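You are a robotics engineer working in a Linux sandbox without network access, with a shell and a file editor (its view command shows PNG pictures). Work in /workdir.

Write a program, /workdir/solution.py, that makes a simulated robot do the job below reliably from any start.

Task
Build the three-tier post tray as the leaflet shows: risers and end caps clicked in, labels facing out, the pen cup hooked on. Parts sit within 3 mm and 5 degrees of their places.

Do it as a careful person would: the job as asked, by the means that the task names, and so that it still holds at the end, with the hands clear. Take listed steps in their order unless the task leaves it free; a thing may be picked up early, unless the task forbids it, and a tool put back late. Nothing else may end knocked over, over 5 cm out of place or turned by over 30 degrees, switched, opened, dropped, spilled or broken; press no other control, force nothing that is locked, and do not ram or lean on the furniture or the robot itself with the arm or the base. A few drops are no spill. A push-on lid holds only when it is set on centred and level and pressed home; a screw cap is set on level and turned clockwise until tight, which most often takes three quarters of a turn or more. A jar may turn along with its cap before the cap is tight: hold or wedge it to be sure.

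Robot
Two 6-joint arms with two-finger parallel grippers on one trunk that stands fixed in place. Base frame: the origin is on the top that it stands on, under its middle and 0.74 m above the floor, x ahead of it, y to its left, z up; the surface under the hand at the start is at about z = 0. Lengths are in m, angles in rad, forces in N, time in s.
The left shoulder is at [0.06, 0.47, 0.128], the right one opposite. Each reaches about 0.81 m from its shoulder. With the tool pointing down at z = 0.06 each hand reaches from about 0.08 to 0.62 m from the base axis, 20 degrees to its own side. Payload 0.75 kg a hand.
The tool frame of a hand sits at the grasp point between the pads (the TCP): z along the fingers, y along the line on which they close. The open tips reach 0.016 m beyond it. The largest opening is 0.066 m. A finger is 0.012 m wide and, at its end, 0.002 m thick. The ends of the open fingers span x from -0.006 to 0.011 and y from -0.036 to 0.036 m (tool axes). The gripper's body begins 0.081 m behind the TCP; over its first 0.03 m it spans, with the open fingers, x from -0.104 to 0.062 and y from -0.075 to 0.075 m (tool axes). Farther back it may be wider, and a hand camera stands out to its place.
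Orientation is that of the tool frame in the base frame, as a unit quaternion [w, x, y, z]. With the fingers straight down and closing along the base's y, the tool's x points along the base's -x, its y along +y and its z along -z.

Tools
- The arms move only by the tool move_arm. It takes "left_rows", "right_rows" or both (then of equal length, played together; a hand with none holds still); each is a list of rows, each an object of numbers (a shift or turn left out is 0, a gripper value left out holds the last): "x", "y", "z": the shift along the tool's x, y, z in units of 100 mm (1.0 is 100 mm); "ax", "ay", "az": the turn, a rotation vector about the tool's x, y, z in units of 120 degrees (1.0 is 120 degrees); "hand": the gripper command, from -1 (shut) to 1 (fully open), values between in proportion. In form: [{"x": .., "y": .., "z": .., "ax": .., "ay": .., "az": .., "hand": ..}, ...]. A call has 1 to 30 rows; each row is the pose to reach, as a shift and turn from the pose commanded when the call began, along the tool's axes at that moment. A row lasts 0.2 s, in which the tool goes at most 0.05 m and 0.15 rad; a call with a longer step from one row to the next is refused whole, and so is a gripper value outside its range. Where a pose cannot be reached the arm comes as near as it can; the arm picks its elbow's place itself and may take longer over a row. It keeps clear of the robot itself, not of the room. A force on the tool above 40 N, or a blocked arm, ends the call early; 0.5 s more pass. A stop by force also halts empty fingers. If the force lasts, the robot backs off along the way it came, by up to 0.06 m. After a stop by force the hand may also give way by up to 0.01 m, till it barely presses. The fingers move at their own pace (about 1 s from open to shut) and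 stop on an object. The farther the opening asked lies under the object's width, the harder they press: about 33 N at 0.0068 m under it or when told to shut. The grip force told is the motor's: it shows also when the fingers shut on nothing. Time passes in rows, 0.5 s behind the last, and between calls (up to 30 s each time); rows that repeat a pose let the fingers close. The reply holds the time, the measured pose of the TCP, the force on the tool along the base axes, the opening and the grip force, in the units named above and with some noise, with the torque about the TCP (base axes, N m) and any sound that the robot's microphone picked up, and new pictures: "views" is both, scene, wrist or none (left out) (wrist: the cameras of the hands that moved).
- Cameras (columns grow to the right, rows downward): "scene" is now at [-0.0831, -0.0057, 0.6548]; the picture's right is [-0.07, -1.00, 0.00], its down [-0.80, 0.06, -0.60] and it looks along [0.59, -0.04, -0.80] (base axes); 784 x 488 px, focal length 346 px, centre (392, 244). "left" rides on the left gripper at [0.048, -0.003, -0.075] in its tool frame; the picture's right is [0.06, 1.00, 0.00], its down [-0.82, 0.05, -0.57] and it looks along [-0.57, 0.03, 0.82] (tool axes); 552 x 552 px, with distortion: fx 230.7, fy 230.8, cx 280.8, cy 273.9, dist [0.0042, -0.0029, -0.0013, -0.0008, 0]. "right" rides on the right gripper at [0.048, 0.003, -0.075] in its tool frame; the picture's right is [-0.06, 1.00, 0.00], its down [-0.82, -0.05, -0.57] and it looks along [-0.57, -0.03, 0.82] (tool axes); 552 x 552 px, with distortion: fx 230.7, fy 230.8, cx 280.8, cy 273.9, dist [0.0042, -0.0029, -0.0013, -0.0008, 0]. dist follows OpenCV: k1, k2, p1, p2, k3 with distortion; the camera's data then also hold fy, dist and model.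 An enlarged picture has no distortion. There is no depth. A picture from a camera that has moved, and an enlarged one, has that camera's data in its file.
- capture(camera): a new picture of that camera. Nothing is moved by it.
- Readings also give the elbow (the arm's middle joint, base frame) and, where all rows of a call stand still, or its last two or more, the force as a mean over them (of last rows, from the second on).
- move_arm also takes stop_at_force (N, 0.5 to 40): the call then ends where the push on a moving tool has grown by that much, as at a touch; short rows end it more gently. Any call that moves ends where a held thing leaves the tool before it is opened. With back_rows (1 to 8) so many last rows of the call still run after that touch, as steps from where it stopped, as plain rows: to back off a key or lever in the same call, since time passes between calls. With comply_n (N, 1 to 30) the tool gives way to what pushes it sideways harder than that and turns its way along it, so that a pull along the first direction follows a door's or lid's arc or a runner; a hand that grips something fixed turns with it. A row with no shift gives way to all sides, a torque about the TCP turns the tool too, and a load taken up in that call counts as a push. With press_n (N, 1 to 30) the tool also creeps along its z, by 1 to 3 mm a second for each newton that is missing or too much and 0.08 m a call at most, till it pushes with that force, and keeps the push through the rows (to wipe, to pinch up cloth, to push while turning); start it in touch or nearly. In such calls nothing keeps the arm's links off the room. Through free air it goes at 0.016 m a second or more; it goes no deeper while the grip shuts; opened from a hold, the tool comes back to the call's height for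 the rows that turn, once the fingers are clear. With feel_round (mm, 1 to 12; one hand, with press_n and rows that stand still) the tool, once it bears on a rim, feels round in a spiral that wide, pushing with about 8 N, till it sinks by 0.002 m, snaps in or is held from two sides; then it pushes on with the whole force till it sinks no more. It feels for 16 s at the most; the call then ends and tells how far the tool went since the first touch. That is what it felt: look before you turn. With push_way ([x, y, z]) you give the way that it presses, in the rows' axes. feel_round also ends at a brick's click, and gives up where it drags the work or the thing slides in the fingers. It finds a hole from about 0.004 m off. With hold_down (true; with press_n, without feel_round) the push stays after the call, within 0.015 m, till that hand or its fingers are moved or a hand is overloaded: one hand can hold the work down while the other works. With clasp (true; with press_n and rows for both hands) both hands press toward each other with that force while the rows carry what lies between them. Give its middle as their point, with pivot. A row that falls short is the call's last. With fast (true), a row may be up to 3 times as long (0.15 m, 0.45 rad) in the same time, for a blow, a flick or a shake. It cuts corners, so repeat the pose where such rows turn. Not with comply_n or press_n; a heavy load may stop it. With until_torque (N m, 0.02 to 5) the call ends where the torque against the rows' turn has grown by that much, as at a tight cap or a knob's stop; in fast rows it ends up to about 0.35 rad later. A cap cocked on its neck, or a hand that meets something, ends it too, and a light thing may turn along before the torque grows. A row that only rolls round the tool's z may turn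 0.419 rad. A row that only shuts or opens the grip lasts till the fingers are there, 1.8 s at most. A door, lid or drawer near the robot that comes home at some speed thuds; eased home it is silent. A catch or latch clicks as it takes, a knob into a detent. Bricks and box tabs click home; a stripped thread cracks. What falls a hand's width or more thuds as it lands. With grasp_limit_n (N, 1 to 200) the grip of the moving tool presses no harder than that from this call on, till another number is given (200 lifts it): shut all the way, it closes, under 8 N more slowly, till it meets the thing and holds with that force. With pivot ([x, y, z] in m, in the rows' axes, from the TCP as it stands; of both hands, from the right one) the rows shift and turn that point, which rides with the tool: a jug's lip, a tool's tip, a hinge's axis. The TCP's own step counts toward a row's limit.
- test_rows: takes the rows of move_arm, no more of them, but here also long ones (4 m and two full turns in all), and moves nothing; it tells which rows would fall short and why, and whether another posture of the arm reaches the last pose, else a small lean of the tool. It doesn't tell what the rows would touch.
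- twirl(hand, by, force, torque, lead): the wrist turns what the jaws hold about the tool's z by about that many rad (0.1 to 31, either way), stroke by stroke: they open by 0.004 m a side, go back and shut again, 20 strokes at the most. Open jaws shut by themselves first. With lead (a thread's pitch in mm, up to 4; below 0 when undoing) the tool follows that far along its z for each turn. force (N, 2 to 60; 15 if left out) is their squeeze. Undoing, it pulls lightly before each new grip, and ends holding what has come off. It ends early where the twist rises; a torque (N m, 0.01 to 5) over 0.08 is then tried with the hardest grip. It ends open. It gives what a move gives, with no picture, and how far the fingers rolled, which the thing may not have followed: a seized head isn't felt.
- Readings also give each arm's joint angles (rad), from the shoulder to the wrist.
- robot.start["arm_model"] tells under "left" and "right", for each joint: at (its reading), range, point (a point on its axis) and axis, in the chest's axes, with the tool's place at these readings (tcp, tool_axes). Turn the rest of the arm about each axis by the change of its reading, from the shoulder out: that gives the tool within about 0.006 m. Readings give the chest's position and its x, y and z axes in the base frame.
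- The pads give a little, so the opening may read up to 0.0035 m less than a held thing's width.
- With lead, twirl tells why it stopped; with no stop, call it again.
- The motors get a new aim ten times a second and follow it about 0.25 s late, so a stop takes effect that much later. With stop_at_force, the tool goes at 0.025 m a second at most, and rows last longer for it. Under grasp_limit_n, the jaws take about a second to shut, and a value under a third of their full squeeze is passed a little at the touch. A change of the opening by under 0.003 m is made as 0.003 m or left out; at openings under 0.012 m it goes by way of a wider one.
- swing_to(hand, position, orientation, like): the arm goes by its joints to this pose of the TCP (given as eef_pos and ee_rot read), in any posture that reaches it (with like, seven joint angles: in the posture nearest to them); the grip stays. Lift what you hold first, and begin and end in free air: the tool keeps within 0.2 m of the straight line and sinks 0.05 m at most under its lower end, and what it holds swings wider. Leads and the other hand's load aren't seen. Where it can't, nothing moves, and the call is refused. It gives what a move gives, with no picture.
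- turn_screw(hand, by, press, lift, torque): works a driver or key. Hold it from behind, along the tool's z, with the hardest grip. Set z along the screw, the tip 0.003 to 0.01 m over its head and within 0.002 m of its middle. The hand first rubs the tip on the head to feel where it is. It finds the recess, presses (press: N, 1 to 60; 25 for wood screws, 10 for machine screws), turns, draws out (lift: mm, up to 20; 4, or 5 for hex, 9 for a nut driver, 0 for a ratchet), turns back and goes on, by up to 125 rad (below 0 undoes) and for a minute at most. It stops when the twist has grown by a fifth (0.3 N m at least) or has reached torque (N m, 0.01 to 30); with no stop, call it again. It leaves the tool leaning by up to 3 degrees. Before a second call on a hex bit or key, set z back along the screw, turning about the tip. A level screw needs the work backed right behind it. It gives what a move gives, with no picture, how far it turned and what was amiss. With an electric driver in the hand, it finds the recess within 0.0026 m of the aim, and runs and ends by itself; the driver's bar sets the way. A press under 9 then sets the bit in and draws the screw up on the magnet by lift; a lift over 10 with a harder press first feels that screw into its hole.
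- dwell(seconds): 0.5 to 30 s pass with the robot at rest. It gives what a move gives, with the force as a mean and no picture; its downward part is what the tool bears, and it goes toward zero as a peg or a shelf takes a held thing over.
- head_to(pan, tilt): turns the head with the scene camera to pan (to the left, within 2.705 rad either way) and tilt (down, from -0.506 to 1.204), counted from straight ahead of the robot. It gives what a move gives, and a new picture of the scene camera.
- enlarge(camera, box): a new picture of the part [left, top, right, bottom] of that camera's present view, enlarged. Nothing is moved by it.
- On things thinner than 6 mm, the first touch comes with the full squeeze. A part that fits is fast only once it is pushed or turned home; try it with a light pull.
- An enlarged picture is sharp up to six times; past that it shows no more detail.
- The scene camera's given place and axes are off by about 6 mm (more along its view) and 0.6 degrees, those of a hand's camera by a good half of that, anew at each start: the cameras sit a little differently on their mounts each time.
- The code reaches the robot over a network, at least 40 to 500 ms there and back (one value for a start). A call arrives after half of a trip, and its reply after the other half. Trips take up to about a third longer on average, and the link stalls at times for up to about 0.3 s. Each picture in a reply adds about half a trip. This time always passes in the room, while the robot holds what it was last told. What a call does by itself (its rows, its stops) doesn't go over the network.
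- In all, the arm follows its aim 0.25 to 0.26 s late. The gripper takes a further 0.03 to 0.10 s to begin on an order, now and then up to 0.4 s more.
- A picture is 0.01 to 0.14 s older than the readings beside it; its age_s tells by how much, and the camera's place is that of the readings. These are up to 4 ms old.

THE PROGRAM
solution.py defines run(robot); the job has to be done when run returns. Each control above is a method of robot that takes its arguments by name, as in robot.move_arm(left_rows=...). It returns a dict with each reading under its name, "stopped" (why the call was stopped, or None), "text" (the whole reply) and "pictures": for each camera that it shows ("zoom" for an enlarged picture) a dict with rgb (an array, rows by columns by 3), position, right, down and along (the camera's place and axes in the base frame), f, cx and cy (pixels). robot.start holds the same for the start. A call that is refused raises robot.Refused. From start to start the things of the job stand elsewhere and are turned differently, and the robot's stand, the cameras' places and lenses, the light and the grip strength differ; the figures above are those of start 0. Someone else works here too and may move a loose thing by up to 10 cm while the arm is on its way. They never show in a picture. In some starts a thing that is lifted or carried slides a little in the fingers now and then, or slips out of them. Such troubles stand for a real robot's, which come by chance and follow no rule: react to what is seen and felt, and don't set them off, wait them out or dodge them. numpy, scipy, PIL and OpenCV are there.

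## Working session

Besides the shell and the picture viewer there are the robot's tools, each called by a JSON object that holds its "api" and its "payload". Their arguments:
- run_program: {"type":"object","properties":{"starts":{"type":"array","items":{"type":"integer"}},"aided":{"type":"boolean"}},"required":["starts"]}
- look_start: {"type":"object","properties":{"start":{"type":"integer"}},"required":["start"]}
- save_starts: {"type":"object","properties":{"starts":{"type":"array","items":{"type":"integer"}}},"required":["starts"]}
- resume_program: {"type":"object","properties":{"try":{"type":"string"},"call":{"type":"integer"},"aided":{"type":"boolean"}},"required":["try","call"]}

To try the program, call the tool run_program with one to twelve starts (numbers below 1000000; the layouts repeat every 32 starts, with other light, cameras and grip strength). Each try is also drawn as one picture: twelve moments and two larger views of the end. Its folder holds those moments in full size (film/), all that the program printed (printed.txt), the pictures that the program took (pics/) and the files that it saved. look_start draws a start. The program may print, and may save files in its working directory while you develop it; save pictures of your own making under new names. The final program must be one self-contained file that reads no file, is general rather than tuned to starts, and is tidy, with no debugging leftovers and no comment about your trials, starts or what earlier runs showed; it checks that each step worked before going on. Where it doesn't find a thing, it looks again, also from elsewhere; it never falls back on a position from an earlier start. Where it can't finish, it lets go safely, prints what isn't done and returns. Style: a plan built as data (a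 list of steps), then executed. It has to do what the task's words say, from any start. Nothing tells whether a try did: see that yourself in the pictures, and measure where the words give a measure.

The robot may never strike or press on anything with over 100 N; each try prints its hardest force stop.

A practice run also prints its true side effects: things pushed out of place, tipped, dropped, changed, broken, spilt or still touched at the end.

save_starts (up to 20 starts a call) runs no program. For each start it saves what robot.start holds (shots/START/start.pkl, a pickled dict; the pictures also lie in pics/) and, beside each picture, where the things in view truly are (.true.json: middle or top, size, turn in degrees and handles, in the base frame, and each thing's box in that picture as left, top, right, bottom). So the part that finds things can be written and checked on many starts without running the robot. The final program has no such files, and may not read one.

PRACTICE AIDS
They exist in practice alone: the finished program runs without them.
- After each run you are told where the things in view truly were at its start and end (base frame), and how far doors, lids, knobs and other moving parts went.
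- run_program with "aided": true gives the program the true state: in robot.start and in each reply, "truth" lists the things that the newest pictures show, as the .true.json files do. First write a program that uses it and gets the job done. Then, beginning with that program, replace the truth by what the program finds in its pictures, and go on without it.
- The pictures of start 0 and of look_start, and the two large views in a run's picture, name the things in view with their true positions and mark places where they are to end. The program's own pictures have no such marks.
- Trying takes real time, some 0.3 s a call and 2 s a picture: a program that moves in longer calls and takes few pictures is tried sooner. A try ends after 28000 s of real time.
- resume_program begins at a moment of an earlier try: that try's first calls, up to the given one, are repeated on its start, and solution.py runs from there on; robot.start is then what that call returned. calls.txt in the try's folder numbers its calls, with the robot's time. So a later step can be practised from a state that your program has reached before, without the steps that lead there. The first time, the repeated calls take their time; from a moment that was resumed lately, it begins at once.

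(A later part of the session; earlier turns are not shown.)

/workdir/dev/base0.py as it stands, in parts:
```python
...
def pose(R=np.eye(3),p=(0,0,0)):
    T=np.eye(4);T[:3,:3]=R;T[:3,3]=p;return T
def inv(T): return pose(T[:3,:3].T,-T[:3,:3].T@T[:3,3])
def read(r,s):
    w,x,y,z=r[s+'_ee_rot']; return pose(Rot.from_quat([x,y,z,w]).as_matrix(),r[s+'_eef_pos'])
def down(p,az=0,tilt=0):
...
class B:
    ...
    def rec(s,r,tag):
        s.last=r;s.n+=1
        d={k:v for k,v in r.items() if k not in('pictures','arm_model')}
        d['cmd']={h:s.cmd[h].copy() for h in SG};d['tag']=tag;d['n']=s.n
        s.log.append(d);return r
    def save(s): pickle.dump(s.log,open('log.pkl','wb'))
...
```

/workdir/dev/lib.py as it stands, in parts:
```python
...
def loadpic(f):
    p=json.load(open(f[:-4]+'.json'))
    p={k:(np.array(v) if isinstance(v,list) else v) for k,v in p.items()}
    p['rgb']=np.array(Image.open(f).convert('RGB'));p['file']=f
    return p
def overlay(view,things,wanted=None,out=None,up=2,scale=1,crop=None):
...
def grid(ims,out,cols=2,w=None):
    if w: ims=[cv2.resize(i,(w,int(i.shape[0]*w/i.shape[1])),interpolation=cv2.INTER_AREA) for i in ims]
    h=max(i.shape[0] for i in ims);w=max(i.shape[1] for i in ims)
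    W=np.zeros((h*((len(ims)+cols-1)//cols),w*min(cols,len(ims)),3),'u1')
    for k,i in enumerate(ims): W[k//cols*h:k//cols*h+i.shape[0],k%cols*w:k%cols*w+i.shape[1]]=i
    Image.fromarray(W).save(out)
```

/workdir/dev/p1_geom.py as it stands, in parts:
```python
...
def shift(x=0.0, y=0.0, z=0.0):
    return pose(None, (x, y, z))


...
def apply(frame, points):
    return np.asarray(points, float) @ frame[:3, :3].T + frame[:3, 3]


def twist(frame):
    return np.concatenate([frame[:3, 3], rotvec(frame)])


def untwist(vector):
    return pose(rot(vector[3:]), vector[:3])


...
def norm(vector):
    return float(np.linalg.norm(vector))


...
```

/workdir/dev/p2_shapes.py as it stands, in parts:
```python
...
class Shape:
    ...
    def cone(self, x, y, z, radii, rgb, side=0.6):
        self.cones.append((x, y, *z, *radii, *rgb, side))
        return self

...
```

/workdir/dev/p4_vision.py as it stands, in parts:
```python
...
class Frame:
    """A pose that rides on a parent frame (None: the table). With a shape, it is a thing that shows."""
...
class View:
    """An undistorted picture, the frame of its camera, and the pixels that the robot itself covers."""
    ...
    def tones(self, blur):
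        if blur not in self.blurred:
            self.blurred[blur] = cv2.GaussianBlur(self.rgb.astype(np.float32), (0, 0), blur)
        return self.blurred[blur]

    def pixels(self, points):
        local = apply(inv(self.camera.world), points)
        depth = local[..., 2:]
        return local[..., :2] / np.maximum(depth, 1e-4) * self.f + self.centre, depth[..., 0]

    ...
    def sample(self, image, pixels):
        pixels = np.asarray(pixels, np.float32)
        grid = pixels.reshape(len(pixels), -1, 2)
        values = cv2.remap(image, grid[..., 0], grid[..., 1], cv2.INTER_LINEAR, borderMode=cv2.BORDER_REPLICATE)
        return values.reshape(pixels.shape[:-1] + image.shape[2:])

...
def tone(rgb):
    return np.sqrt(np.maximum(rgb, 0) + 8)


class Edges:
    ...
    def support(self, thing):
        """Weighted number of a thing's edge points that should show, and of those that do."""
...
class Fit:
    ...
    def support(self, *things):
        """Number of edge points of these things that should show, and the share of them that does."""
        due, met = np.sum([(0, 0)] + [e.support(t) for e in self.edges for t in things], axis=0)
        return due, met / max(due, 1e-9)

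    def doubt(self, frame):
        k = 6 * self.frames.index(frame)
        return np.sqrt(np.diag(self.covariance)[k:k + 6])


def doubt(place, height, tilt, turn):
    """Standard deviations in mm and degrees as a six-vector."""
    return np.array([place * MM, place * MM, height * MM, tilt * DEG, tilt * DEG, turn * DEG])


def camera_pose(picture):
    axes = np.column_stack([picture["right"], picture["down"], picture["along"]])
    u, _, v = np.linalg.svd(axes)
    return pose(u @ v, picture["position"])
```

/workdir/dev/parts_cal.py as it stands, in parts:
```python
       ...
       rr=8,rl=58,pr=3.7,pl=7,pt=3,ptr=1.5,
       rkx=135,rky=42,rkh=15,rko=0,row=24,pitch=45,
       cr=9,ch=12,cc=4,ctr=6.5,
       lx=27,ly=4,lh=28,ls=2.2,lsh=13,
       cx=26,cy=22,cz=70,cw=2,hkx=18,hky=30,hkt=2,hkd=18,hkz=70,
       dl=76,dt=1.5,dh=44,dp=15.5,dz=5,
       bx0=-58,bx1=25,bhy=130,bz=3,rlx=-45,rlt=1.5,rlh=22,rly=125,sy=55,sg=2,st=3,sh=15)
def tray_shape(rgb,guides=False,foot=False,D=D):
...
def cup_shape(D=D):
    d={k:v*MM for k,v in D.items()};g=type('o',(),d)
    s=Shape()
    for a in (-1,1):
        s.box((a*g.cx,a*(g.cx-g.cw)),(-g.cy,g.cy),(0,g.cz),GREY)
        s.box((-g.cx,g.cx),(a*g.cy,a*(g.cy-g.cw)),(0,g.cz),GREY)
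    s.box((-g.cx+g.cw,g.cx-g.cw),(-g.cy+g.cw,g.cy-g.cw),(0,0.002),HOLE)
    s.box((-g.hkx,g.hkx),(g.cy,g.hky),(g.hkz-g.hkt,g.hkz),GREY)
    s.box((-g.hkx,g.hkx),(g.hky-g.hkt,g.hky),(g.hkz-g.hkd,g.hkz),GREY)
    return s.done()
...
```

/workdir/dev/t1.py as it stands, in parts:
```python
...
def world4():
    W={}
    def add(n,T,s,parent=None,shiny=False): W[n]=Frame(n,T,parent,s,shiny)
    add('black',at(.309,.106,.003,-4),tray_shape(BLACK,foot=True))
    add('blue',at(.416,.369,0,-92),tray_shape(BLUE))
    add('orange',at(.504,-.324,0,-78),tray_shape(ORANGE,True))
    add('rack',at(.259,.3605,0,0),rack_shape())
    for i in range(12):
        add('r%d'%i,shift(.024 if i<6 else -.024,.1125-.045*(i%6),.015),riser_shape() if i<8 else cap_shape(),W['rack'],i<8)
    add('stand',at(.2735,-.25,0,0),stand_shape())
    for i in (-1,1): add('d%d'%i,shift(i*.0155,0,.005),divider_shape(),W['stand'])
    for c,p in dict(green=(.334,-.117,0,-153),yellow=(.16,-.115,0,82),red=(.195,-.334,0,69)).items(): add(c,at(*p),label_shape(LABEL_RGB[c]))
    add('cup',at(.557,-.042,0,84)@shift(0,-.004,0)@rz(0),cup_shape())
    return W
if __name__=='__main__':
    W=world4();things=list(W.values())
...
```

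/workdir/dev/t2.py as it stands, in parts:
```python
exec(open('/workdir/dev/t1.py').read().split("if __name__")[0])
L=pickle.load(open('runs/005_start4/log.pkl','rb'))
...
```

View /workdir/pics/m0.png

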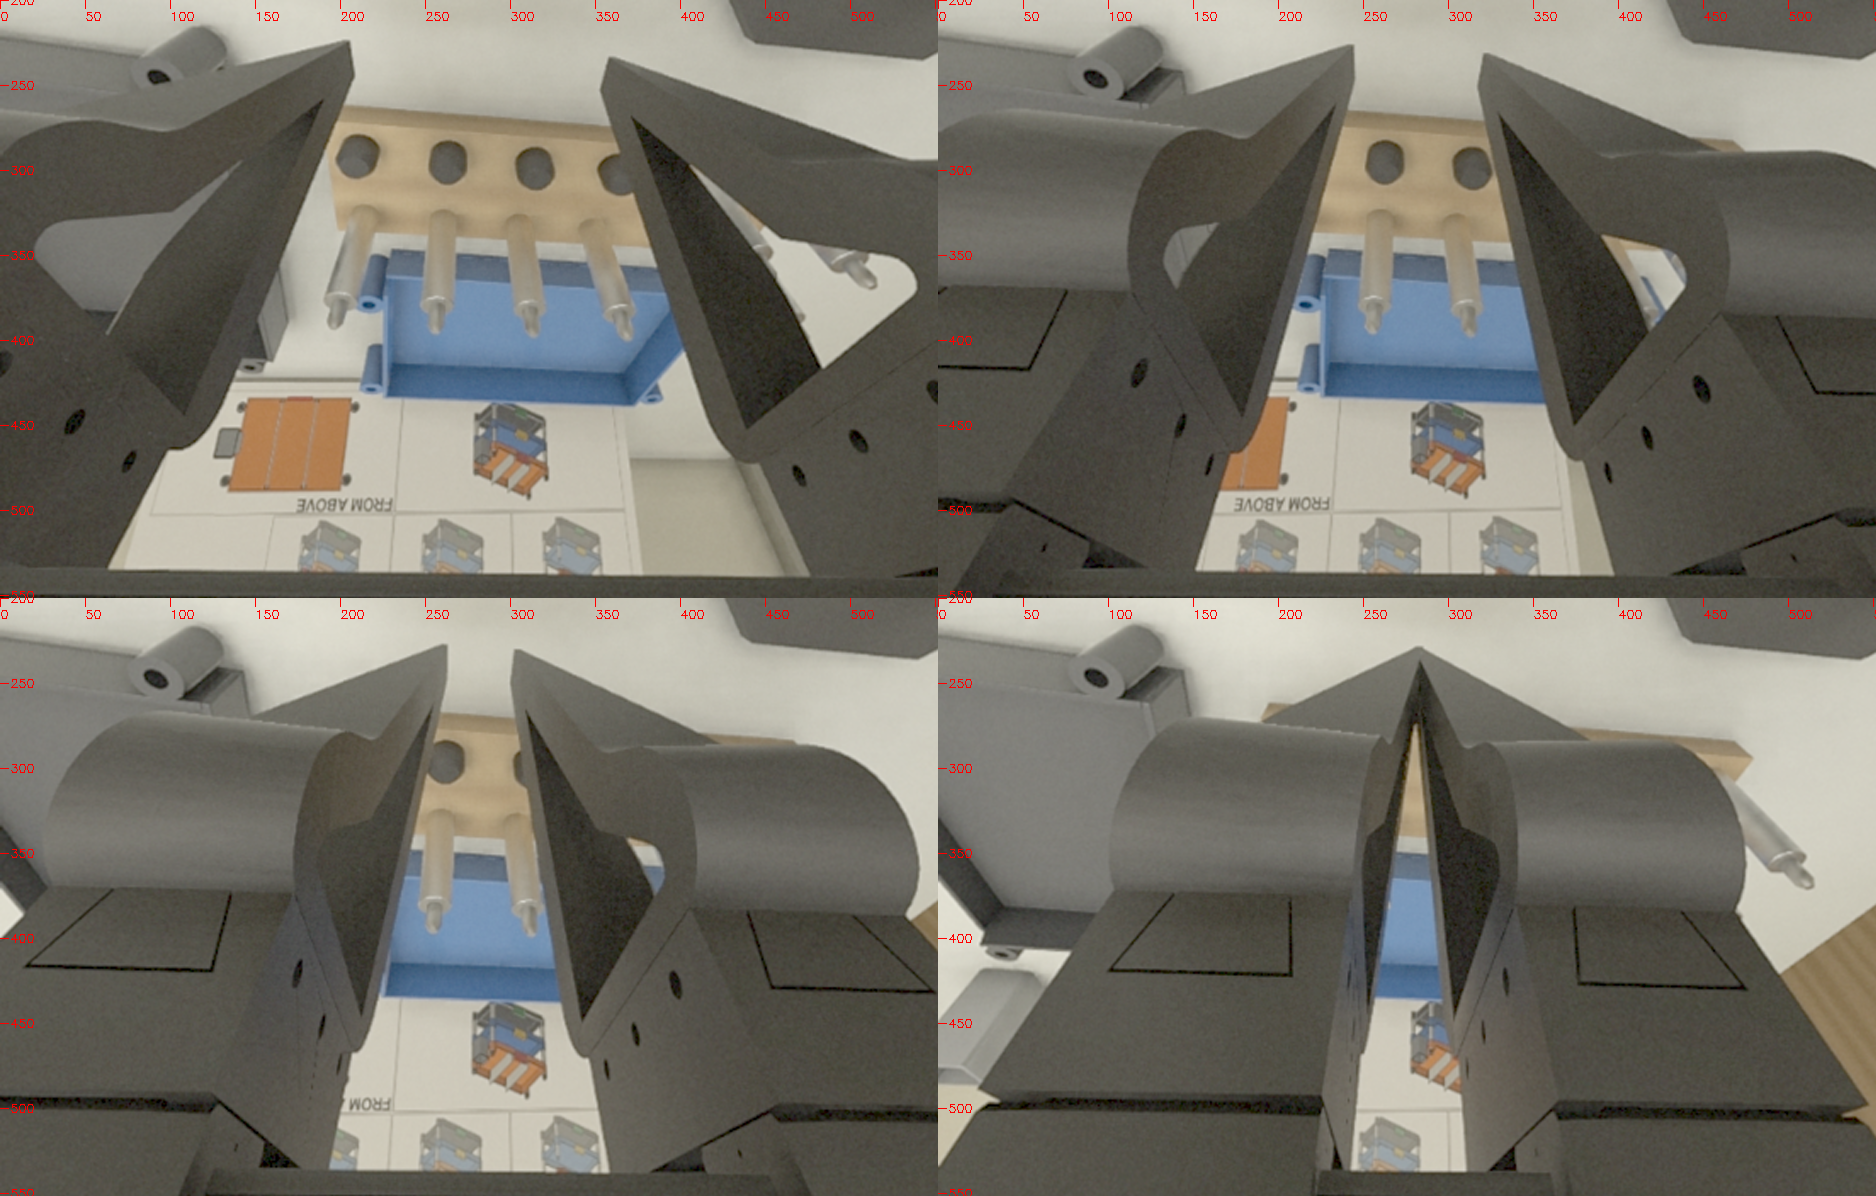

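```bash
cd /workdir; cat > dev/t3.py <<'EOF'
exec(open('/workdir/dev/t1.py').read().split("if __name__")[0])
exec(open('/workdir/dev/base0.py').read().split('def rv')[0])
from scipy.optimize import least_squares
def reading(r,s):
    w,x,y,z=r[s+'_ee_rot']; return pose(Rotation.from_quat([x,y,z,w]).as_matrix(),r[s+'_eef_pos'])
M={'left':[],'right':[]};tips={'left':[],'right':[]}
for s in range(32):
    st=pickle.load(open(f'shots/{s}/start.pkl','rb'))
    for h in M: M[h].append(inv(reading(st,h))@camera_pose(st['pictures'][h]))
Mn={}
for h in M:
    m=M[h][0];tw=np.array([twist(inv(m)@k) for k in M[h]])
    Mn[h]=m@untwist(tw.mean(0));print(h,tw.std(0)*1e3,'\n',repr(np.round(twist(Mn[h]),5).tolist()))
np.save('dev/mounts.npy',np.array([Mn['left'],Mn['right']]))
op=[.0659,.0331,.0169,0]
off=[(0,0),(938,0),(0,598),(938,598)]
pts={'apex':[(0,-1,349,41),(0,1,609,58),(1,-1,1353,45),(1,1,1484,53),(2,-1,447,645),(2,1,514,649),(3,1,1419,647)],
'kink':[(0,-1,354,75),(0,1,601,90),(1,-1,1354,78),(1,1,1478,86),(2,-1,447,678),(2,1,511,682)],
'low':[(0,-1,222,405),(0,1,713,425),(1,-1,1257,425),(1,1,1553,435),(2,-1,368,1025),(2,1,566,1035)],
'hole':[(0,-1,128,461),(0,1,799,476),(1,-1,1209,464),(1,1,1608,472),(2,-1,339,1064),(2,1,606,1069)],
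'humpin':[(1,-1,1133,291),(1,1,1719,314),(2,-1,297,893),(2,1,697,908),(3,-1,1356,893),(3,1,1516,906)],
'humpout':[(2,-1,50,886),(2,1,905,917),(3,-1,1115,890),(3,1,1740,914)],
'humptop':[(2,-1,340,733),(2,1,630,747),(3,-1,1380,737),(3,1,1480,743),(1,-1,1200,128),(1,1,1650,155)],
'humptopout':[(2,-1,150,713),(2,1,810,745),(3,-1,1200,717),(3,1,1640,741)],
'baseout':[(3,-1,980,1087),(3,1,1864,1107)],
'basein':[(2,-1,215,1095),(2,1,772,1105),(3,-1,1321,1098),(3,1,1556,1103),(1,-1,1015,498),(1,1,1785,513)],
'dip':[(0,-1,168,133),(0,1,790,160),(1,-1,1245,138),(1,1,1610,158),(2,-1,372,742),(2,1,605,753)]}
def proj(C,P):
    q=apply(inv(C),P);return q[:2]/q[2]*230.7+(280.3,273.4)
def res(x):
    C=Mn['left']@untwist(np.r_[0,0,0,x[1:4]]);C[1,3]+=x[0];r=list(x[1:4]/0.006)
    for k,(n,o) in enumerate(pts.items()):
        P=x[4+3*k:7+3*k]
        for i,sg,u,v in o:
            r+=list(proj(C,P*(1,sg,1)+(0,sg*op[i]/2,0))-(((u-off[i][0])+.5)/1.7-.5,(v-off[i][1]+.5)/1.7-.5+200))
    return np.array(r)
s=least_squares(res,np.r_[np.zeros(4),np.tile([0,0.005,-0.01],len(pts))],loss='soft_l1',x_scale=1e-3)
print(s.x[:4]*1e3,np.abs(s.fun).max())
for k,n in enumerate(pts): print(n,s.x[4+3*k:7+3*k]*1e3)
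EOF
python3 dev/t3.py
```

```text
left [0.17 0.25 0.17 1.02 0.83 0.82] 
 [0.04654, -0.00386, -0.07421, -0.49035, -0.46163, 1.45937]
right [0.16 0.19 0.69 1.02 1.14 1.13] 
 [0.04766, 0.00373, -0.0746, -0.46923, -0.49753, 1.57389]
[ 0.87  0.2  -4.02 -1.05] 27.19862644216022
apex [ 5.25  0.08 18.2 ]
kink [-4.03  0.01 17.76]
low [-31.22   7.77 -50.23]
hole [-14.52   7.59 -59.31]
humpin [ 17.63   6.58 -57.07]
humpout [ 18.84  23.46 -57.91]
humptop [ 23.35   5.13 -43.89]
humptopout [ 25.3   21.44 -44.79]
baseout [ 16.66  25.   -68.24]
basein [ 15.9    6.98 -68.25]
dip [ 16.06   6.09 -35.74]
```

```bash
cd /workdir; cat > dev/t4.py <<'EOF'
exec(open('/workdir/dev/t1.py').read().split("if __name__")[0])
from scipy.optimize import least_squares
Mn=dict(zip(('left','right'),np.load('dev/mounts.npy')))
# lines: inner edge, tip edge, outer edge
G0=np.array([[-4.03,0,17.76],[-17.6,3.9,-16.2],[5.25,0,18.2],[5.25,1.5,18.2],[11,13,-10]])*MM
def samples(G,op):
    P=[];T=[]
    for sg in (-1,1):
        g=G*(1,sg,1)+(0,sg*op/2,0)
        for a,b,n in ((1,0,14),(0,2,6),(3,4,14)):
            t=np.linspace(.12,.88,n)[:,None];P.append(g[a]+t*(g[b]-g[a]));T.append(np.tile((g[b]-g[a])*sg,(n,1)))
    return np.vstack(P),np.vstack(T)
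def meas(v,G,op,R):
    P,T=samples(G,op);px=v.pixels(P)[0];t=v.pixels(P+T*1e-3)[0]-px;t/=np.linalg.norm(t,axis=1)[:,None]
    n=t[:,::-1]*(1,-1)
    s=np.arange(-R,R+.01,.25);g=v.sample(v.tones(.7),px[:,None]+s[:,None]*n[:,None]).mean(2)
    d=np.gradient(g,axis=1)*4*(g<g.min(1)[:,None]+110)
    k=d.argmax(1);return px+s[k][:,None]*n,n,d.max(1)
S=[]
for s in range(32):
    st=pickle.load(open(f'shots/{s}/start.pkl','rb'))
    for h in Mn: S.append((h,[(st['pictures'][h],st[h+'_opening'])]))
for r in (4,36):
    S.append(('left',[(loadpic(f'runs/005_start{r}/pics/%03d_left.png'%n),o) for n,o in ((23,.066),(25,.033),(28,.0166))]))
cams=[Frame('c',Mn[h].copy()) for h,_ in S]
V=[[(View(p,c),o) for p,o in ps] for (h,ps),c in zip(S,cams)]
X=np.zeros((len(S),6));G=G0.copy()
def resid(i,x,G,m):
    cams[i].local=pose(None,x[:3])@Mn[S[i][0]]@pose(rot(x[3:]))
    r=[]
    for (v,o),(q,n,w) in zip(V[i],m):
        r.append(((v.pixels(samples(G,o)[0])[0]-q)*n).sum(1)*np.clip(w/15,0,1))
    return np.concatenate(r)
for R in (22,14,8,4,2,2,2):
    MS=[]
    for i in range(len(S)):
        m=[meas(v,G,o,R) for v,o in V[i]];MS.append(m)
        X[i]=least_squares(lambda x:np.r_[resid(i,x,G,m),x[:3]/.003*.3,x[3:]/.006*.3],X[i],loss='cauchy',f_scale=R/5,x_scale=1e-3).x
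        resid(i,X[i],G,m)
    if R<=14:
        H=np.diag(1/(np.array([1,.01,1,9,9,9,1,.01,1,1,1,1,9,9,9])*MM)**2)*.09;g=-H@(G-G0).ravel()
        for i in range(len(S)):
            r=resid(i,X[i],G,MS[i]);w=1/(1+(r/(R/5))**2)
            Jx=np.stack([(resid(i,X[i]+e*1e-6,G,MS[i])-r)/1e-6 for e in np.eye(6)],1)
            Jg=np.stack([(resid(i,X[i],G+e.reshape(5,3)*1e-6,MS[i])-r)/1e-6 for e in np.eye(15)],1)
            P=np.diag(.09/np.array([.003]*3+[.006]*3)**2)
            A=Jx.T*w@Jx+P;Bm=Jg.T*w@Jx
            H+=Jg.T*w@Jg-Bm@np.linalg.solve(A,Bm.T);g+=-Jg.T@(w*r)+Bm@np.linalg.solve(A,Jx.T@(w*r)+P@X[i])
        G=G+np.linalg.solve(H,g).reshape(5,3)
    print(R,(G*1e3).ravel(),X.mean(0)*1e3,X.std(0)*1e3)
print(np.array([np.median(np.abs(resid(i,X[i],G,MS[i]))) for i in range(len(S))]))
print(X[:,:3].T*1e3)
np.save('dev/finger.npy',G)
EOF
time python3 dev/t4.py
```

```text
22 [ -4.03   0.    17.76 -17.6    3.9  -16.2    5.25   0.    18.2    5.25   1.5   18.2   11.    13.   -10.  ] [-1.96 -0.65  1.08  0.38  6.12 -2.56] [ 2.64  4.08  3.98 15.2  35.32 15.63]
14 [ -3.12   0.02  16.62 -11.76   2.34  -8.16   8.12   0.02  16.58   5.39   1.75  20.64  11.57  13.55  -8.57] [-2.11 -0.54  0.77  2.58  4.6  -2.53] [ 2.78  3.18  3.86 10.98 23.15 18.53]
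8 [ -2.75   0.02  17.01 -19.09   4.51 -30.29   4.07   0.01  16.72   6.34   3.96  17.58  13.42  16.99 -15.19] [-0.68 -0.53  0.07  1.01  4.7  -1.85] [ 2.77  3.67  3.98  5.17 28.56 16.78]
4 [ -2.88   0.01  16.73 -15.33   3.45 -16.88   5.92   0.01  16.59   5.78   2.71  19.48  12.86  15.06 -12.94] [ 0.09 -0.24  0.5  -2.81  2.04 -1.77] [ 2.68  2.81  3.93  6.86 22.15 17.58]
2 [ -2.8    0.01  16.82 -22.94   5.49 -38.22   5.26   0.    16.7    5.95   3.26  18.83  14.37  17.78 -19.73] [-0.45 -0.34  0.27  0.62  2.88 -1.79] [ 2.71  3.21  3.92  6.16 24.08 17.64]
2 [ -2.8    0.01  16.71 -16.83   3.91 -22.45   5.24   0.    16.6    5.9    3.19  19.02  12.19  14.61 -10.03] [-0.55 -0.26  0.34  2.49  2.13 -1.88] [ 2.66  3.06  3.99  6.31 23.18 17.84]
2 [ -2.8    0.01  16.74 -18.98   4.47 -28.68   5.15   0.    16.64   5.93   2.98  19.13  13.42  16.49 -15.4 ] [-0.13 -0.23  0.3  -1.59  1.94 -1.81] [ 2.66  2.85  3.96  6.63 22.61 17.79]
[0.17 0.17 0.13 0.18 0.19 0.19 0.19 0.17 0.17 0.14 0.11 0.22 0.15 0.15 0.15 0.11 0.19 0.15 0.12 0.09 0.18 0.15 0.17 0.22 0.14 0.19 0.12 0.15 0.14 0.18 0.13 0.19 0.14 0.17 0.16 0.14 0.18 0.16 0.16
 0.16 0.15 0.17 0.16 0.16 0.22 0.13 0.16 0.12 0.18 0.1  0.12 0.14 0.21 0.17 0.15 0.2  0.18 0.18 0.15 0.19 0.15 0.14 0.18 0.17 0.21 0.2 ]
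[[ -0.51  -3.41  -1.39  -1.26  -5.7   -1.19   3.83   0.2    1.93  -0.15   0.47  -4.8   -1.89  -0.46   1.35  -0.66  -2.21  -1.91   3.33  -2.56   1.39  -1.18  -1.39   2.19  -0.82  -0.02   3.83  -3.48
    3.95  -2.91   5.44  -3.65   0.99  -0.22  -1.01  -3.23   0.96   1.59   2.73  -3.43  -0.52   3.41   3.11   1.43   5.09   0.33  -0.36   2.96   3.13  -1.55  -0.23   0.68  -1.45  -1.32   1.85  -0.27
    1.93  -6.6   -1.31   0.78   5.23  -1.16  -1.52  -2.95   1.77  -5.79]
 [  1.13   2.24   3.45 -18.25   0.4   -0.57   2.19  -2.01   0.51   1.04   1.11  -0.47  -0.02   2.82   1.73   1.15   2.07  -0.34   2.24  -0.73  -2.77  -1.2    0.63  -1.43   0.2   -0.31   0.37  -1.35
   -3.16  -0.91   2.29   0.66   3.08  -4.49   1.01  -0.26   1.81  -3.13  -1.47   1.05  -0.72   0.79   1.76  -0.32  -6.42   0.71   0.46   0.32  -0.24  -1.57  -0.39  -0.1   -1.14   0.12   1.16  -0.3
    0.49  -3.08   2.31   0.27  -0.52   2.74  -0.29   0.29   0.02  -1.82]
 [  1.08   7.89   1.72  10.38   1.57   2.06   0.66   0.2   -2.26  -3.77  -7.76   7.86   1.27  -1.01   2.19  -0.78   5.79   3.91   2.24   4.08  -3.97  -0.64   2.53  -6.97  -3.88  -3.38   0.52   5.87
   -0.23   0.35  -1.79   1.16  -1.74   1.43   4.36   2.37   0.28  -0.22  -2.77  -0.95   3.2   -3.41  -1.89   6.53 -14.94  -0.94   2.44  -3.85  -2.13   3.13   2.61  -8.78   1.09   3.88  -3.1    0.31
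    0.9    2.3    1.02   0.59   0.3    1.43   0.88  -1.64  -2.17   2.59]]
real	0m12.417s
user	0m10.494s
sys	0m0.810s
```

```bash
cd /workdir; cat > dev/fing.py <<'EOF'
FINGER_LINES = np.array([[[-15.2, 3.45, -18.1], [-2.8, 0, 16.7]], [[-2.8, 0, 16.7], [5.2, 0, 16.7]],
                         [[5.95, 3.0, 19.1], [13.4, 16.5, -15.4]]]) * MM
FINGER_HULL = np.array([[5.2, 0, 16.7], [5.2, 2, 16.7], [-2.8, 0, 16.7], [-29, 6.5, -50], [-16, 6, -69], [24, 5, -44],
                        [26, 23, -43], [19, 26, -58], [17, 26, -69], [15, 18, -20]]) * MM
def cover(view,hand,opening):
    for sg in (-1,1):
        px=view.pixels(apply(hand,FINGER_HULL*(1,sg,1)+(0,sg*opening/2,0)))[0]
        cv2.fillConvexPoly(view.covered,cv2.convexHull(np.rint(np.clip(px,-2e4,2e4)).astype(np.int32)),1)
    px=view.pixels(apply(hand,[[x,y,z] for x,z in ((-.02,-.069),(0,-.085)) for y in (-.2,.2)]))[0]
    cv2.fillConvexPoly(view.covered,cv2.convexHull(np.rint(np.clip(px,-2e4,2e4)).astype(np.int32)),1)
    k=2*int(1+1.5*view.f/230)+1
    view.covered=cv2.dilate(view.covered,np.ones((k,k),np.uint8))
def calibrate(view,opening):
    """camera.parent is the hand"""
    from scipy.optimize import least_squares
    cam=view.camera;M=cam.local.copy()
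    P=[];T=[]
    for sg in (-1,1):
        for (a,b),n in zip(FINGER_LINES*(1,sg,1)+(0,sg*opening/2,0),(14,7,14)):
            P.append(a+np.linspace(.12,.88,n)[:,None]*(b-a));T.append(np.tile((b-a)*sg,(n,1)))
    P,T=np.vstack(P),np.vstack(T)
    def px(x,P=P):
        q=apply(inv(shift(*x[:3])@M@pose(rot(x[3:]))),P);return q[:,:2]/q[:,2:]*view.f+view.centre
    t=px(np.zeros(6),P+T*1e-3)-px(np.zeros(6));n=(t/np.linalg.norm(t,axis=1)[:,None])[:,::-1]*(1,-1)
    g=tone(view.tones(.7).mean(2))
    def resp(q,d): 
        a,b=view.sample(g,q+n*d),view.sample(g,q-n*d)
        return np.clip(a-b,-1,3)
    x=np.zeros(6)
    for step,rng in ((2,6),(.7,3)):
        a=np.arange(-rng,rng+1)*step*MM
        C=x[:3]+np.stack(np.meshgrid(a,a,a),-1).reshape(-1,3)
        q=(P-M[:3,3]-C[:,None])@M[:3,:3];q=q[...,:2]/q[...,2:]*view.f+view.centre
        x[:3]=C[resp(q,step*2).sum(1).argmax()]
    for R in (3,2,1.5):
        s=np.arange(-R,R+.01,.1);q=px(x)
        r=np.stack([view.sample(view.tones(.7).mean(2),(q+n*(k+.5))[:,None])[:,0]-view.sample(view.tones(.7).mean(2),(q+n*(k-.5))[:,None])[:,0] for k in s],1)
        q=q+n*s[r.argmax(1)][:,None];w=np.clip(r.max(1)/15,0,1)
        sol=least_squares(lambda x:np.r_[((px(x)-q)*n).sum(1)*w/.3,x[:3]/.004,x[3:]/.006],x,loss='soft_l1',x_scale=1e-3);x=sol.x
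    cam.local=shift(*x[:3])@M@pose(rot(x[3:]))
    return x,np.mean((np.abs(((px(x)-q)*n).sum(1))<.6)*(w>.5))
EOF
cat > dev/t5.py <<'EOF'
exec(open('/workdir/dev/t1.py').read().split("if __name__")[0])
exec(open('dev/fing.py').read())
Mn=dict(zip(('left','right'),np.load('dev/mounts.npy')))
X=[];ims=[]
for s in range(32):
    st=pickle.load(open(f'shots/{s}/start.pkl','rb'))
    for h in Mn:
        v=View(st['pictures'][h],Frame('c',Mn[h].copy()))
        x,q=calibrate(v,st[h+'_opening']);X.append(np.r_[x*1e3,q])
        if s in (1,3,22,25):
            cover(v,np.eye(4),st[h+'_opening']);ims.append(overlay(v,[],up=1)[150:])
X=np.array(X);print(X.mean(0),X.std(0),np.abs(X).max(0));print(X[:,6])
for n,o in ((23,.066),(25,.033),(28,.0166),(30,0)):
    v=View(loadpic('runs/005_start4/pics/%03d_left.png'%n),Frame('c',Mn['left'].copy()))
    if o>0: print(calibrate(v,o));c=v.camera
    v.camera=c
    cover(v,np.eye(4),o);ims.append(overlay(v,[],up=1)[150:])
grid(ims,'pics/m0.png',4,420)
EOF
time python3 dev/t5.py
```

```text
[-0.02 -0.01 -0.06 -0.91  0.6   0.54  0.88] [ 3.    1.84  4.43  3.72 14.63  3.86  0.12] [ 9.08  5.58 18.21 10.31 98.04 11.42  1.  ]
[0.93 0.73 0.96 0.63 0.89 1.   0.87 0.94 0.89 0.89 0.89 0.97 0.9  1.   0.91 0.7  0.89 1.   0.9  0.37 0.91 0.93 0.89 0.94 0.77 0.86 0.93 0.96 0.79 1.   0.99 0.97 0.67 0.63 1.   0.99 0.99 0.96 0.76
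 0.74 0.96 0.91 0.83 0.94 0.57 0.84 0.9  0.97 0.93 0.83 0.9  0.73 0.89 0.91 0.94 0.97 1.   0.79 0.96 0.99 0.89 0.83 0.93 0.86]
(array([ 0.  ,  0.  , -0.  ,  0.  ,  0.  , -0.01]), np.float64(0.9285714285714286))
(array([ 0.  , -0.  , -0.  ,  0.  ,  0.01, -0.  ]), np.float64(1.0))
(array([ 0.  , -0.  ,  0.  ,  0.01,  0.01, -0.  ]), np.float64(0.8857142857142857))
real	2m3.868s
user	1m58.043s
sys	0m0.878s
```

View /workdir/pics/m0.png

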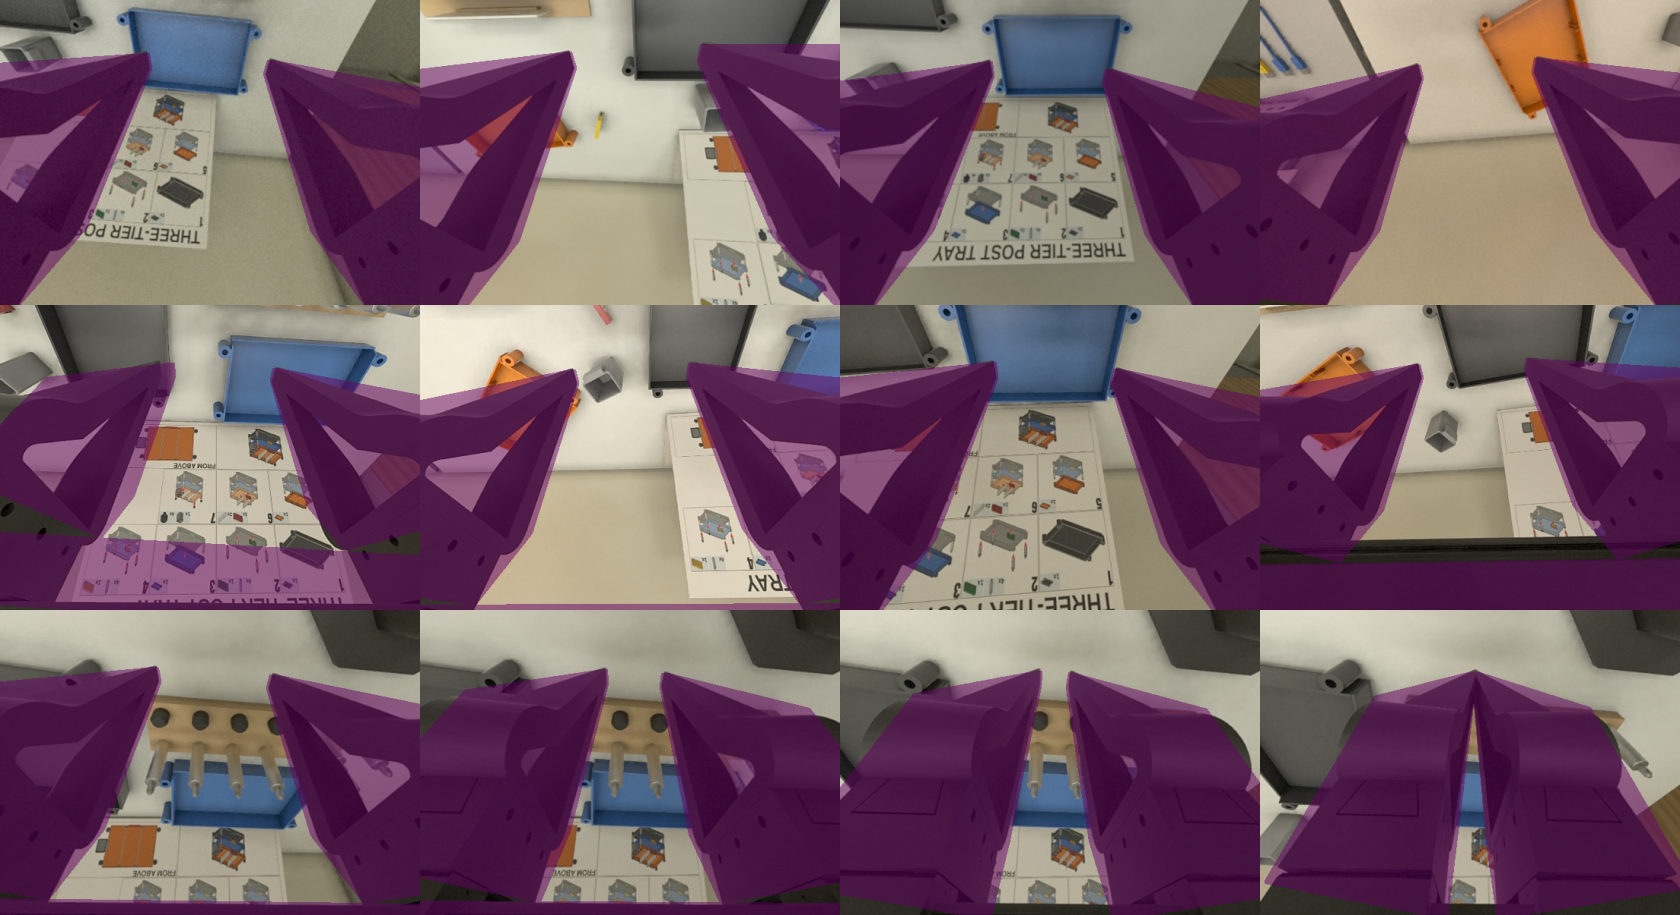

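```bash
cd /workdir; python3 - <<'EOF'
s=open('dev/fing.py').read()
s=s.replace("    g=tone(view.tones(.7).mean(2))\n","    gray=view.tones(.7).mean(2);g=tone(gray)\n")
s=s.replace("r=np.stack([view.sample(view.tones(.7).mean(2),(q+n*(k+.5))[:,None])[:,0]-view.sample(view.tones(.7).mean(2),(q+n*(k-.5))[:,None])[:,0] for k in s],1)","r=view.sample(gray,q[:,None]+n[:,None]*(s[:,None]+.5))-view.sample(gray,q[:,None]+n[:,None]*(s[:,None]-.5))")
s=s.replace("np.r_[((px(x)-q)*n).sum(1)*w/.3,x[:3]/.004,x[3:]/.006],x,loss='soft_l1',","np.r_[np.arcsinh(((px(x)-q)*n).sum(1)*w/.3),x[:3]/.004,x[3:]/.005],x,")
open('dev/fing.py','w').write(s)
s=open('dev/parts_cal.py').read()
s=s.replace('''        s.box((a*g.cx,a*(g.cx-g.cw)),(-g.cy,g.cy),(0,g.cz),GREY)
        s.box((-g.cx,g.cx),(a*g.cy,a*(g.cy-g.cw)),(0,g.cz),GREY)''','''        s.box((a*g.cx,a*(g.cx-g.cw)),(-g.cy+.003,g.cy-.003),(0,g.cz),GREY,trim=1e-4)
        s.box((-g.cx+.003,g.cx-.003),(a*g.cy,a*(g.cy-g.cw)),(0,g.cz),GREY,trim=1e-4)
        for b in (-1,1): s.cone(a*(g.cx-g.ccr),b*(g.cy-g.ccr),(0,g.cz-1e-4),(g.ccr,g.ccr),GREY)''')
s=s.replace("(-g.hkx,g.hkx),(g.cy,g.hky),(g.hkz-g.hkt,g.hkz)","(-g.cx,-g.hky),(-g.hkx,g.hkx),(g.hkz-g.hkt,g.hkz)").replace("(-g.hkx,g.hkx),(g.hky-g.hkt,g.hky),(g.hkz-g.hkd,g.hkz)","(-g.hky+g.hkw,-g.hky),(-g.hkx,g.hkx),(g.hkz-g.hkd,g.hkz)")
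s=s.replace("cx=26,cy=22,cz=70,cw=2,hkx=18,hky=30,hkt=2,hkd=18,hkz=70","cx=22,cy=26,cz=70,cw=2.5,ccr=3,hkx=18,hky=30,hkt=2,hkd=18,hkz=69.5,hkw=2")
s=s.replace("rkx=135,rky=42","rkx=129,rky=38").replace("rlh=22,rly=125,sy=55","rlh=26,rly=127,sy=60").replace("bx1=25","bx1=28").replace("sh=15","sh=17").replace("hx=110","hx=111")
open('dev/parts_cal.py','w').write(s)
s=open('dev/t1.py').read()
s=s.replace("shift(0,-.004,0)@rz(0)","shift(.004,0,0)")
open('dev/t1.py','w').write(s)
EOF
cat > dev/t6.py <<'EOF'
exec(open('/workdir/dev/t1.py').read().split("if __name__")[0])
exec(open('dev/fing.py').read())
Mn=dict(zip(('left','right'),np.load('dev/mounts.npy')))
W=world4();things=list(W.values())
main=[W[k] for k in ('black','blue','orange','green','yellow','red','rack','stand','cup')]
shots=[]
for run in ('005_start4','005_start36'):
    L=[l for l in pickle.load(open(f'runs/{run}/log.pkl','rb'))]
    fs=sorted(glob.glob(f'runs/{run}/pics/*.png'))[3:]
    assert len(fs)==len(L),(len(fs),len(L))
    mount={}
    for h,i in (('left',15),('right',35)):
        v=View(loadpic(fs[i]),Frame('c',Mn[h].copy()));print(fs[i],[np.round(a,4) for a in calibrate(v,.066)]);mount[h]=v.camera.local
    for l,f in zip(L,fs):
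        p=loadpic(f)
        if l['tag']!='zoom':
            h=f.split('_')[-1][:-4];op=l[h+'_opening']
            read=camera_pose(p)@inv(Mn[h])
            hand=Frame(h,read.copy());cam=Frame('cam',mount[h],hand)
            shots.append(dict(h=h,read=read,hand=hand,views=[],f=f,l=l,run=run))
        v=View(p,cam);cover(v,hand.world,op);shots[-1]['views'].append(v)
ims=[]
for s in shots:
    t=time.time()
    F=Fit(s['views'][:1],things,things,{s['hand']:doubt(8,8,3,3)},(10,7,4,2,1))
    s['q']=F.support(*things)
    print(s['f'][5:],twist(inv(s['read'])@s['hand'].local)*np.repeat([1e3,1/DEG],3),np.array(s['q']),round(time.time()-t,2))
    ims.append(overlay(s['views'][0],things,up=1))
grid(ims[:12],'pics/m0.png',4,440)
pickle.dump([s['hand'].local for s in shots],open('dev/hands.pkl','wb'))
EOF
python3 dev/t6.py
```

```text
runs/005_start4/pics/021_left.png [array([ 0.  ,  0.  , -0.  , -0.  ,  0.  , -0.01]), np.float64(0.9286)]
runs/005_start4/pics/047_right.png [array([ 0.,  0., -0., -0., -0., -0.]), np.float64(0.9714)]
runs/005_start36/pics/021_left.png [array([-0.01, -0.  ,  0.  , -0.  , -0.  ,  0.  ]), np.float64(0.8857)]
runs/005_start36/pics/048_right.png [array([-0., -0.,  0.,  0., -0.,  0.]), np.float64(0.9286)]
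005_start4/pics/001_left.png [ 3.87  1.39  0.63  0.58  1.04 -2.21] [672.28   0.45] 0.19
005_start4/pics/002_left.png [ 5.74  0.99  1.06 -0.07  1.07 -2.36] [489.53   0.58] 0.18
005_start4/pics/003_left.png [ 6.84  2.99  3.46  0.04  0.25 -2.12] [451.73   0.42] 0.17
005_start4/pics/005_left.png [ 5.55  4.54  1.76  0.06  1.22 -2.33] [591.78   0.44] 0.19
005_start4/pics/006_left.png [ 8.49  4.17 -3.   -0.53  1.44 -2.79] [342.7   0.5] 0.15
005_start4/pics/007_left.png [ 6.94  3.39  1.15 -0.28  0.76 -2.49] [336.4    0.58] 0.13
005_start4/pics/009_left.png [ 0.33  3.18  1.67 -1.33  0.77 -2.15] [385.91   0.63] 0.16
005_start4/pics/010_left.png [-2.54  1.58  1.25 -1.02 -0.38 -2.09] [517.03   0.56] 0.21
005_start4/pics/012_left.png [ 4.27  1.48  0.19  0.42  1.16 -2.19] [685.86   0.43] 0.18
005_start4/pics/013_left.png [ 4.09 -2.18  1.42  1.28 -0.12 -2.38] [690.97   0.44] 0.17
005_start4/pics/015_left.png [ 4.03 -0.5   1.89  1.01  0.5  -2.44] [675.13   0.51] 0.19
005_start4/pics/016_left.png [ 1.75  3.44  1.13 -0.3   1.14 -2.23] [540.36   0.4 ] 0.16
005_start4/pics/018_left.png [ 1.37  1.3   1.55  0.82  1.1  -2.07] [491.04   0.41] 0.18
005_start4/pics/019_left.png [ 0.34  4.38  0.74 -0.5   1.23 -2.21] [510.61   0.36] 0.16
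005_start4/pics/021_left.png [-0.99  4.81  0.61 -0.73  1.14 -2.41] [428.2    0.55] 0.15
005_start4/pics/023_left.png [-0.95  4.81  0.48 -0.72  1.13 -2.41] [428.2    0.55] 0.15
005_start4/pics/025_left.png [-0.11  5.07 -0.06 -0.76  1.2  -2.33] [261.4    0.53] 0.13
005_start4/pics/028_left.png [-0.89  3.47  0.36 -1.15  1.17 -2.9 ] [159.48   0.52] 0.13
005_start4/pics/030_left.png [-1.09  6.13 -0.98 -0.89  1.42 -2.35] [149.08   0.42] 0.13
005_start4/pics/033_left.png [ 0.62  2.38  2.58  0.26  1.2  -2.02] [423.99   0.56] 0.16
005_start4/pics/034_right.png [ 2.67 -0.51  0.26 -1.63  0.18 -0.61] [265.5    0.38] 0.1
005_start4/pics/035_right.png [ 3.65 -0.83  2.11 -1.2  -0.71 -0.38] [283.94   0.48] 0.13
005_start4/pics/037_right.png [ 2.57  0.43  1.27 -0.34 -1.28 -0.6 ] [591.82   0.48] 0.2
005_start4/pics/038_right.png [ 3.54 -0.24 -1.65 -0.09  0.31 -0.08] [215.83   0.39] 0.12
005_start4/pics/041_right.png [ 1.01 -1.19  7.04  0.5  -0.58 -0.12] [241.99   0.25] 0.12
005_start4/pics/043_right.png [ 3.28 -2.04  2.79 -0.68  0.51 -0.36] [322.58   0.5 ] 0.17
005_start4/pics/044_right.png [ 0.42  0.78  2.43 -0.71 -0.37 -0.35] [789.12   0.42] 0.22
005_start4/pics/046_right.png [ 0.97  0.97  3.25 -0.32  0.96 -0.29] [675.92   0.45] 0.14
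005_start4/pics/047_right.png [ 3.51 -1.35 -0.51 -1.06  0.92 -0.33] [398.27   0.4 ] 0.2
005_start36/pics/001_left.png [ 4.09  1.27  0.68  0.68  1.34 -2.18] [686.77   0.43] 0.17
005_start36/pics/002_left.png [ 5.89  0.86  1.21  0.02  1.34 -2.32] [482.62   0.57] 0.17
005_start36/pics/003_left.png [ 6.09  1.43  2.1  -0.13  0.77 -2.32] [432.25   0.45] 0.16
005_start36/pics/005_left.png [ 4.62  4.49  2.27  0.1   1.42 -2.33] [530.78   0.4 ] 0.19
005_start36/pics/006_left.png [ 4.63  6.11  1.8  -0.31  1.49 -2.51] [373.56   0.46] 0.17
005_start36/pics/007_left.png [ 6.15  6.44 -2.11 -0.2   0.9  -2.35] [329.87   0.68] 0.13
005_start36/pics/009_left.png [-2.81  2.2   1.7  -1.53  1.5  -2.65] [419.87   0.58] 0.16
005_start36/pics/010_left.png [-3.8  -0.95  3.79 -1.42 -0.41 -2.45] [541.08   0.58] 0.2
005_start36/pics/012_left.png [ 5.26  1.32  1.01  0.37  1.32 -2.02] [754.26   0.4 ] 0.19
005_start36/pics/013_left.png [ 5.61 -0.87  2.34  1.78 -0.21 -2.27] [637.82   0.39] 0.16
005_start36/pics/015_left.png [ 4.56  0.11  1.7   1.22  0.82 -2.38] [679.27   0.49] 0.19
005_start36/pics/016_left.png [ 1.77  3.3   1.6  -0.29  1.39 -2.13] [558.1    0.38] 0.16
005_start36/pics/018_left.png [ 1.8   1.32  1.95  0.72  1.3  -2.11] [417.15   0.43] 0.15
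005_start36/pics/019_left.png [ 0.29  4.56  1.45 -0.42  1.33 -1.92] [448.7    0.43] 0.16
005_start36/pics/021_left.png [-1.    5.46  0.53 -0.74  1.39 -2.27] [456.21   0.59] 0.15
005_start36/pics/023_left.png [-0.91  5.49  0.61 -0.75  1.39 -2.28] [457.03   0.59] 0.16
005_start36/pics/025_left.png [-1.51  5.74  1.93 -0.82  1.22 -2.15] [257.     0.63] 0.14
005_start36/pics/028_left.png [-1.85  4.34  1.91 -1.08  1.28 -2.58] [157.58   0.62] 0.12
005_start36/pics/030_left.png [-2.    3.73  5.44 -0.77  0.72 -2.82] [59.15  0.46] 0.11
005_start36/pics/033_left.png [ 0.12  3.3   2.56  0.3   1.48 -1.97] [378.12   0.53] 0.15
005_start36/pics/034_right.png [ 2.38  0.51  1.22 -0.72  0.44 -0.73] [265.6    0.46] 0.1
005_start36/pics/036_right.png [ 2.04  2.51  1.24 -0.28  0.65 -0.44] [242.33   0.45] 0.31
005_start36/pics/037_right.png [ 3.96  0.63  2.22 -0.36 -1.31 -0.53] [672.74   0.49] 0.34
005_start36/pics/039_right.png [-0.64 -5.29  0.11 -1.79  2.34 -0.3 ] [154.26   0.34] 0.11
005_start36/pics/041_right.png [ 1.85 -2.69  0.01 -1.15  1.08 -0.34] [270.33   0.43] 0.11
005_start36/pics/044_right.png [ 2.42 -1.25 -0.9  -0.68  1.19 -0.57] [159.95   0.48] 0.14
005_start36/pics/045_right.png [ 2.02  0.37  0.35 -1.38 -0.2  -0.35] [738.03   0.55] 0.22
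005_start36/pics/047_right.png [ 1.54 -4.05  2.54 -1.4   1.15 -0.51] [591.82   0.47] 0.17
005_start36/pics/048_right.png [ 3.09 -2.62  2.37 -1.03  0.57 -0.43] [633.54   0.48] 0.24
```

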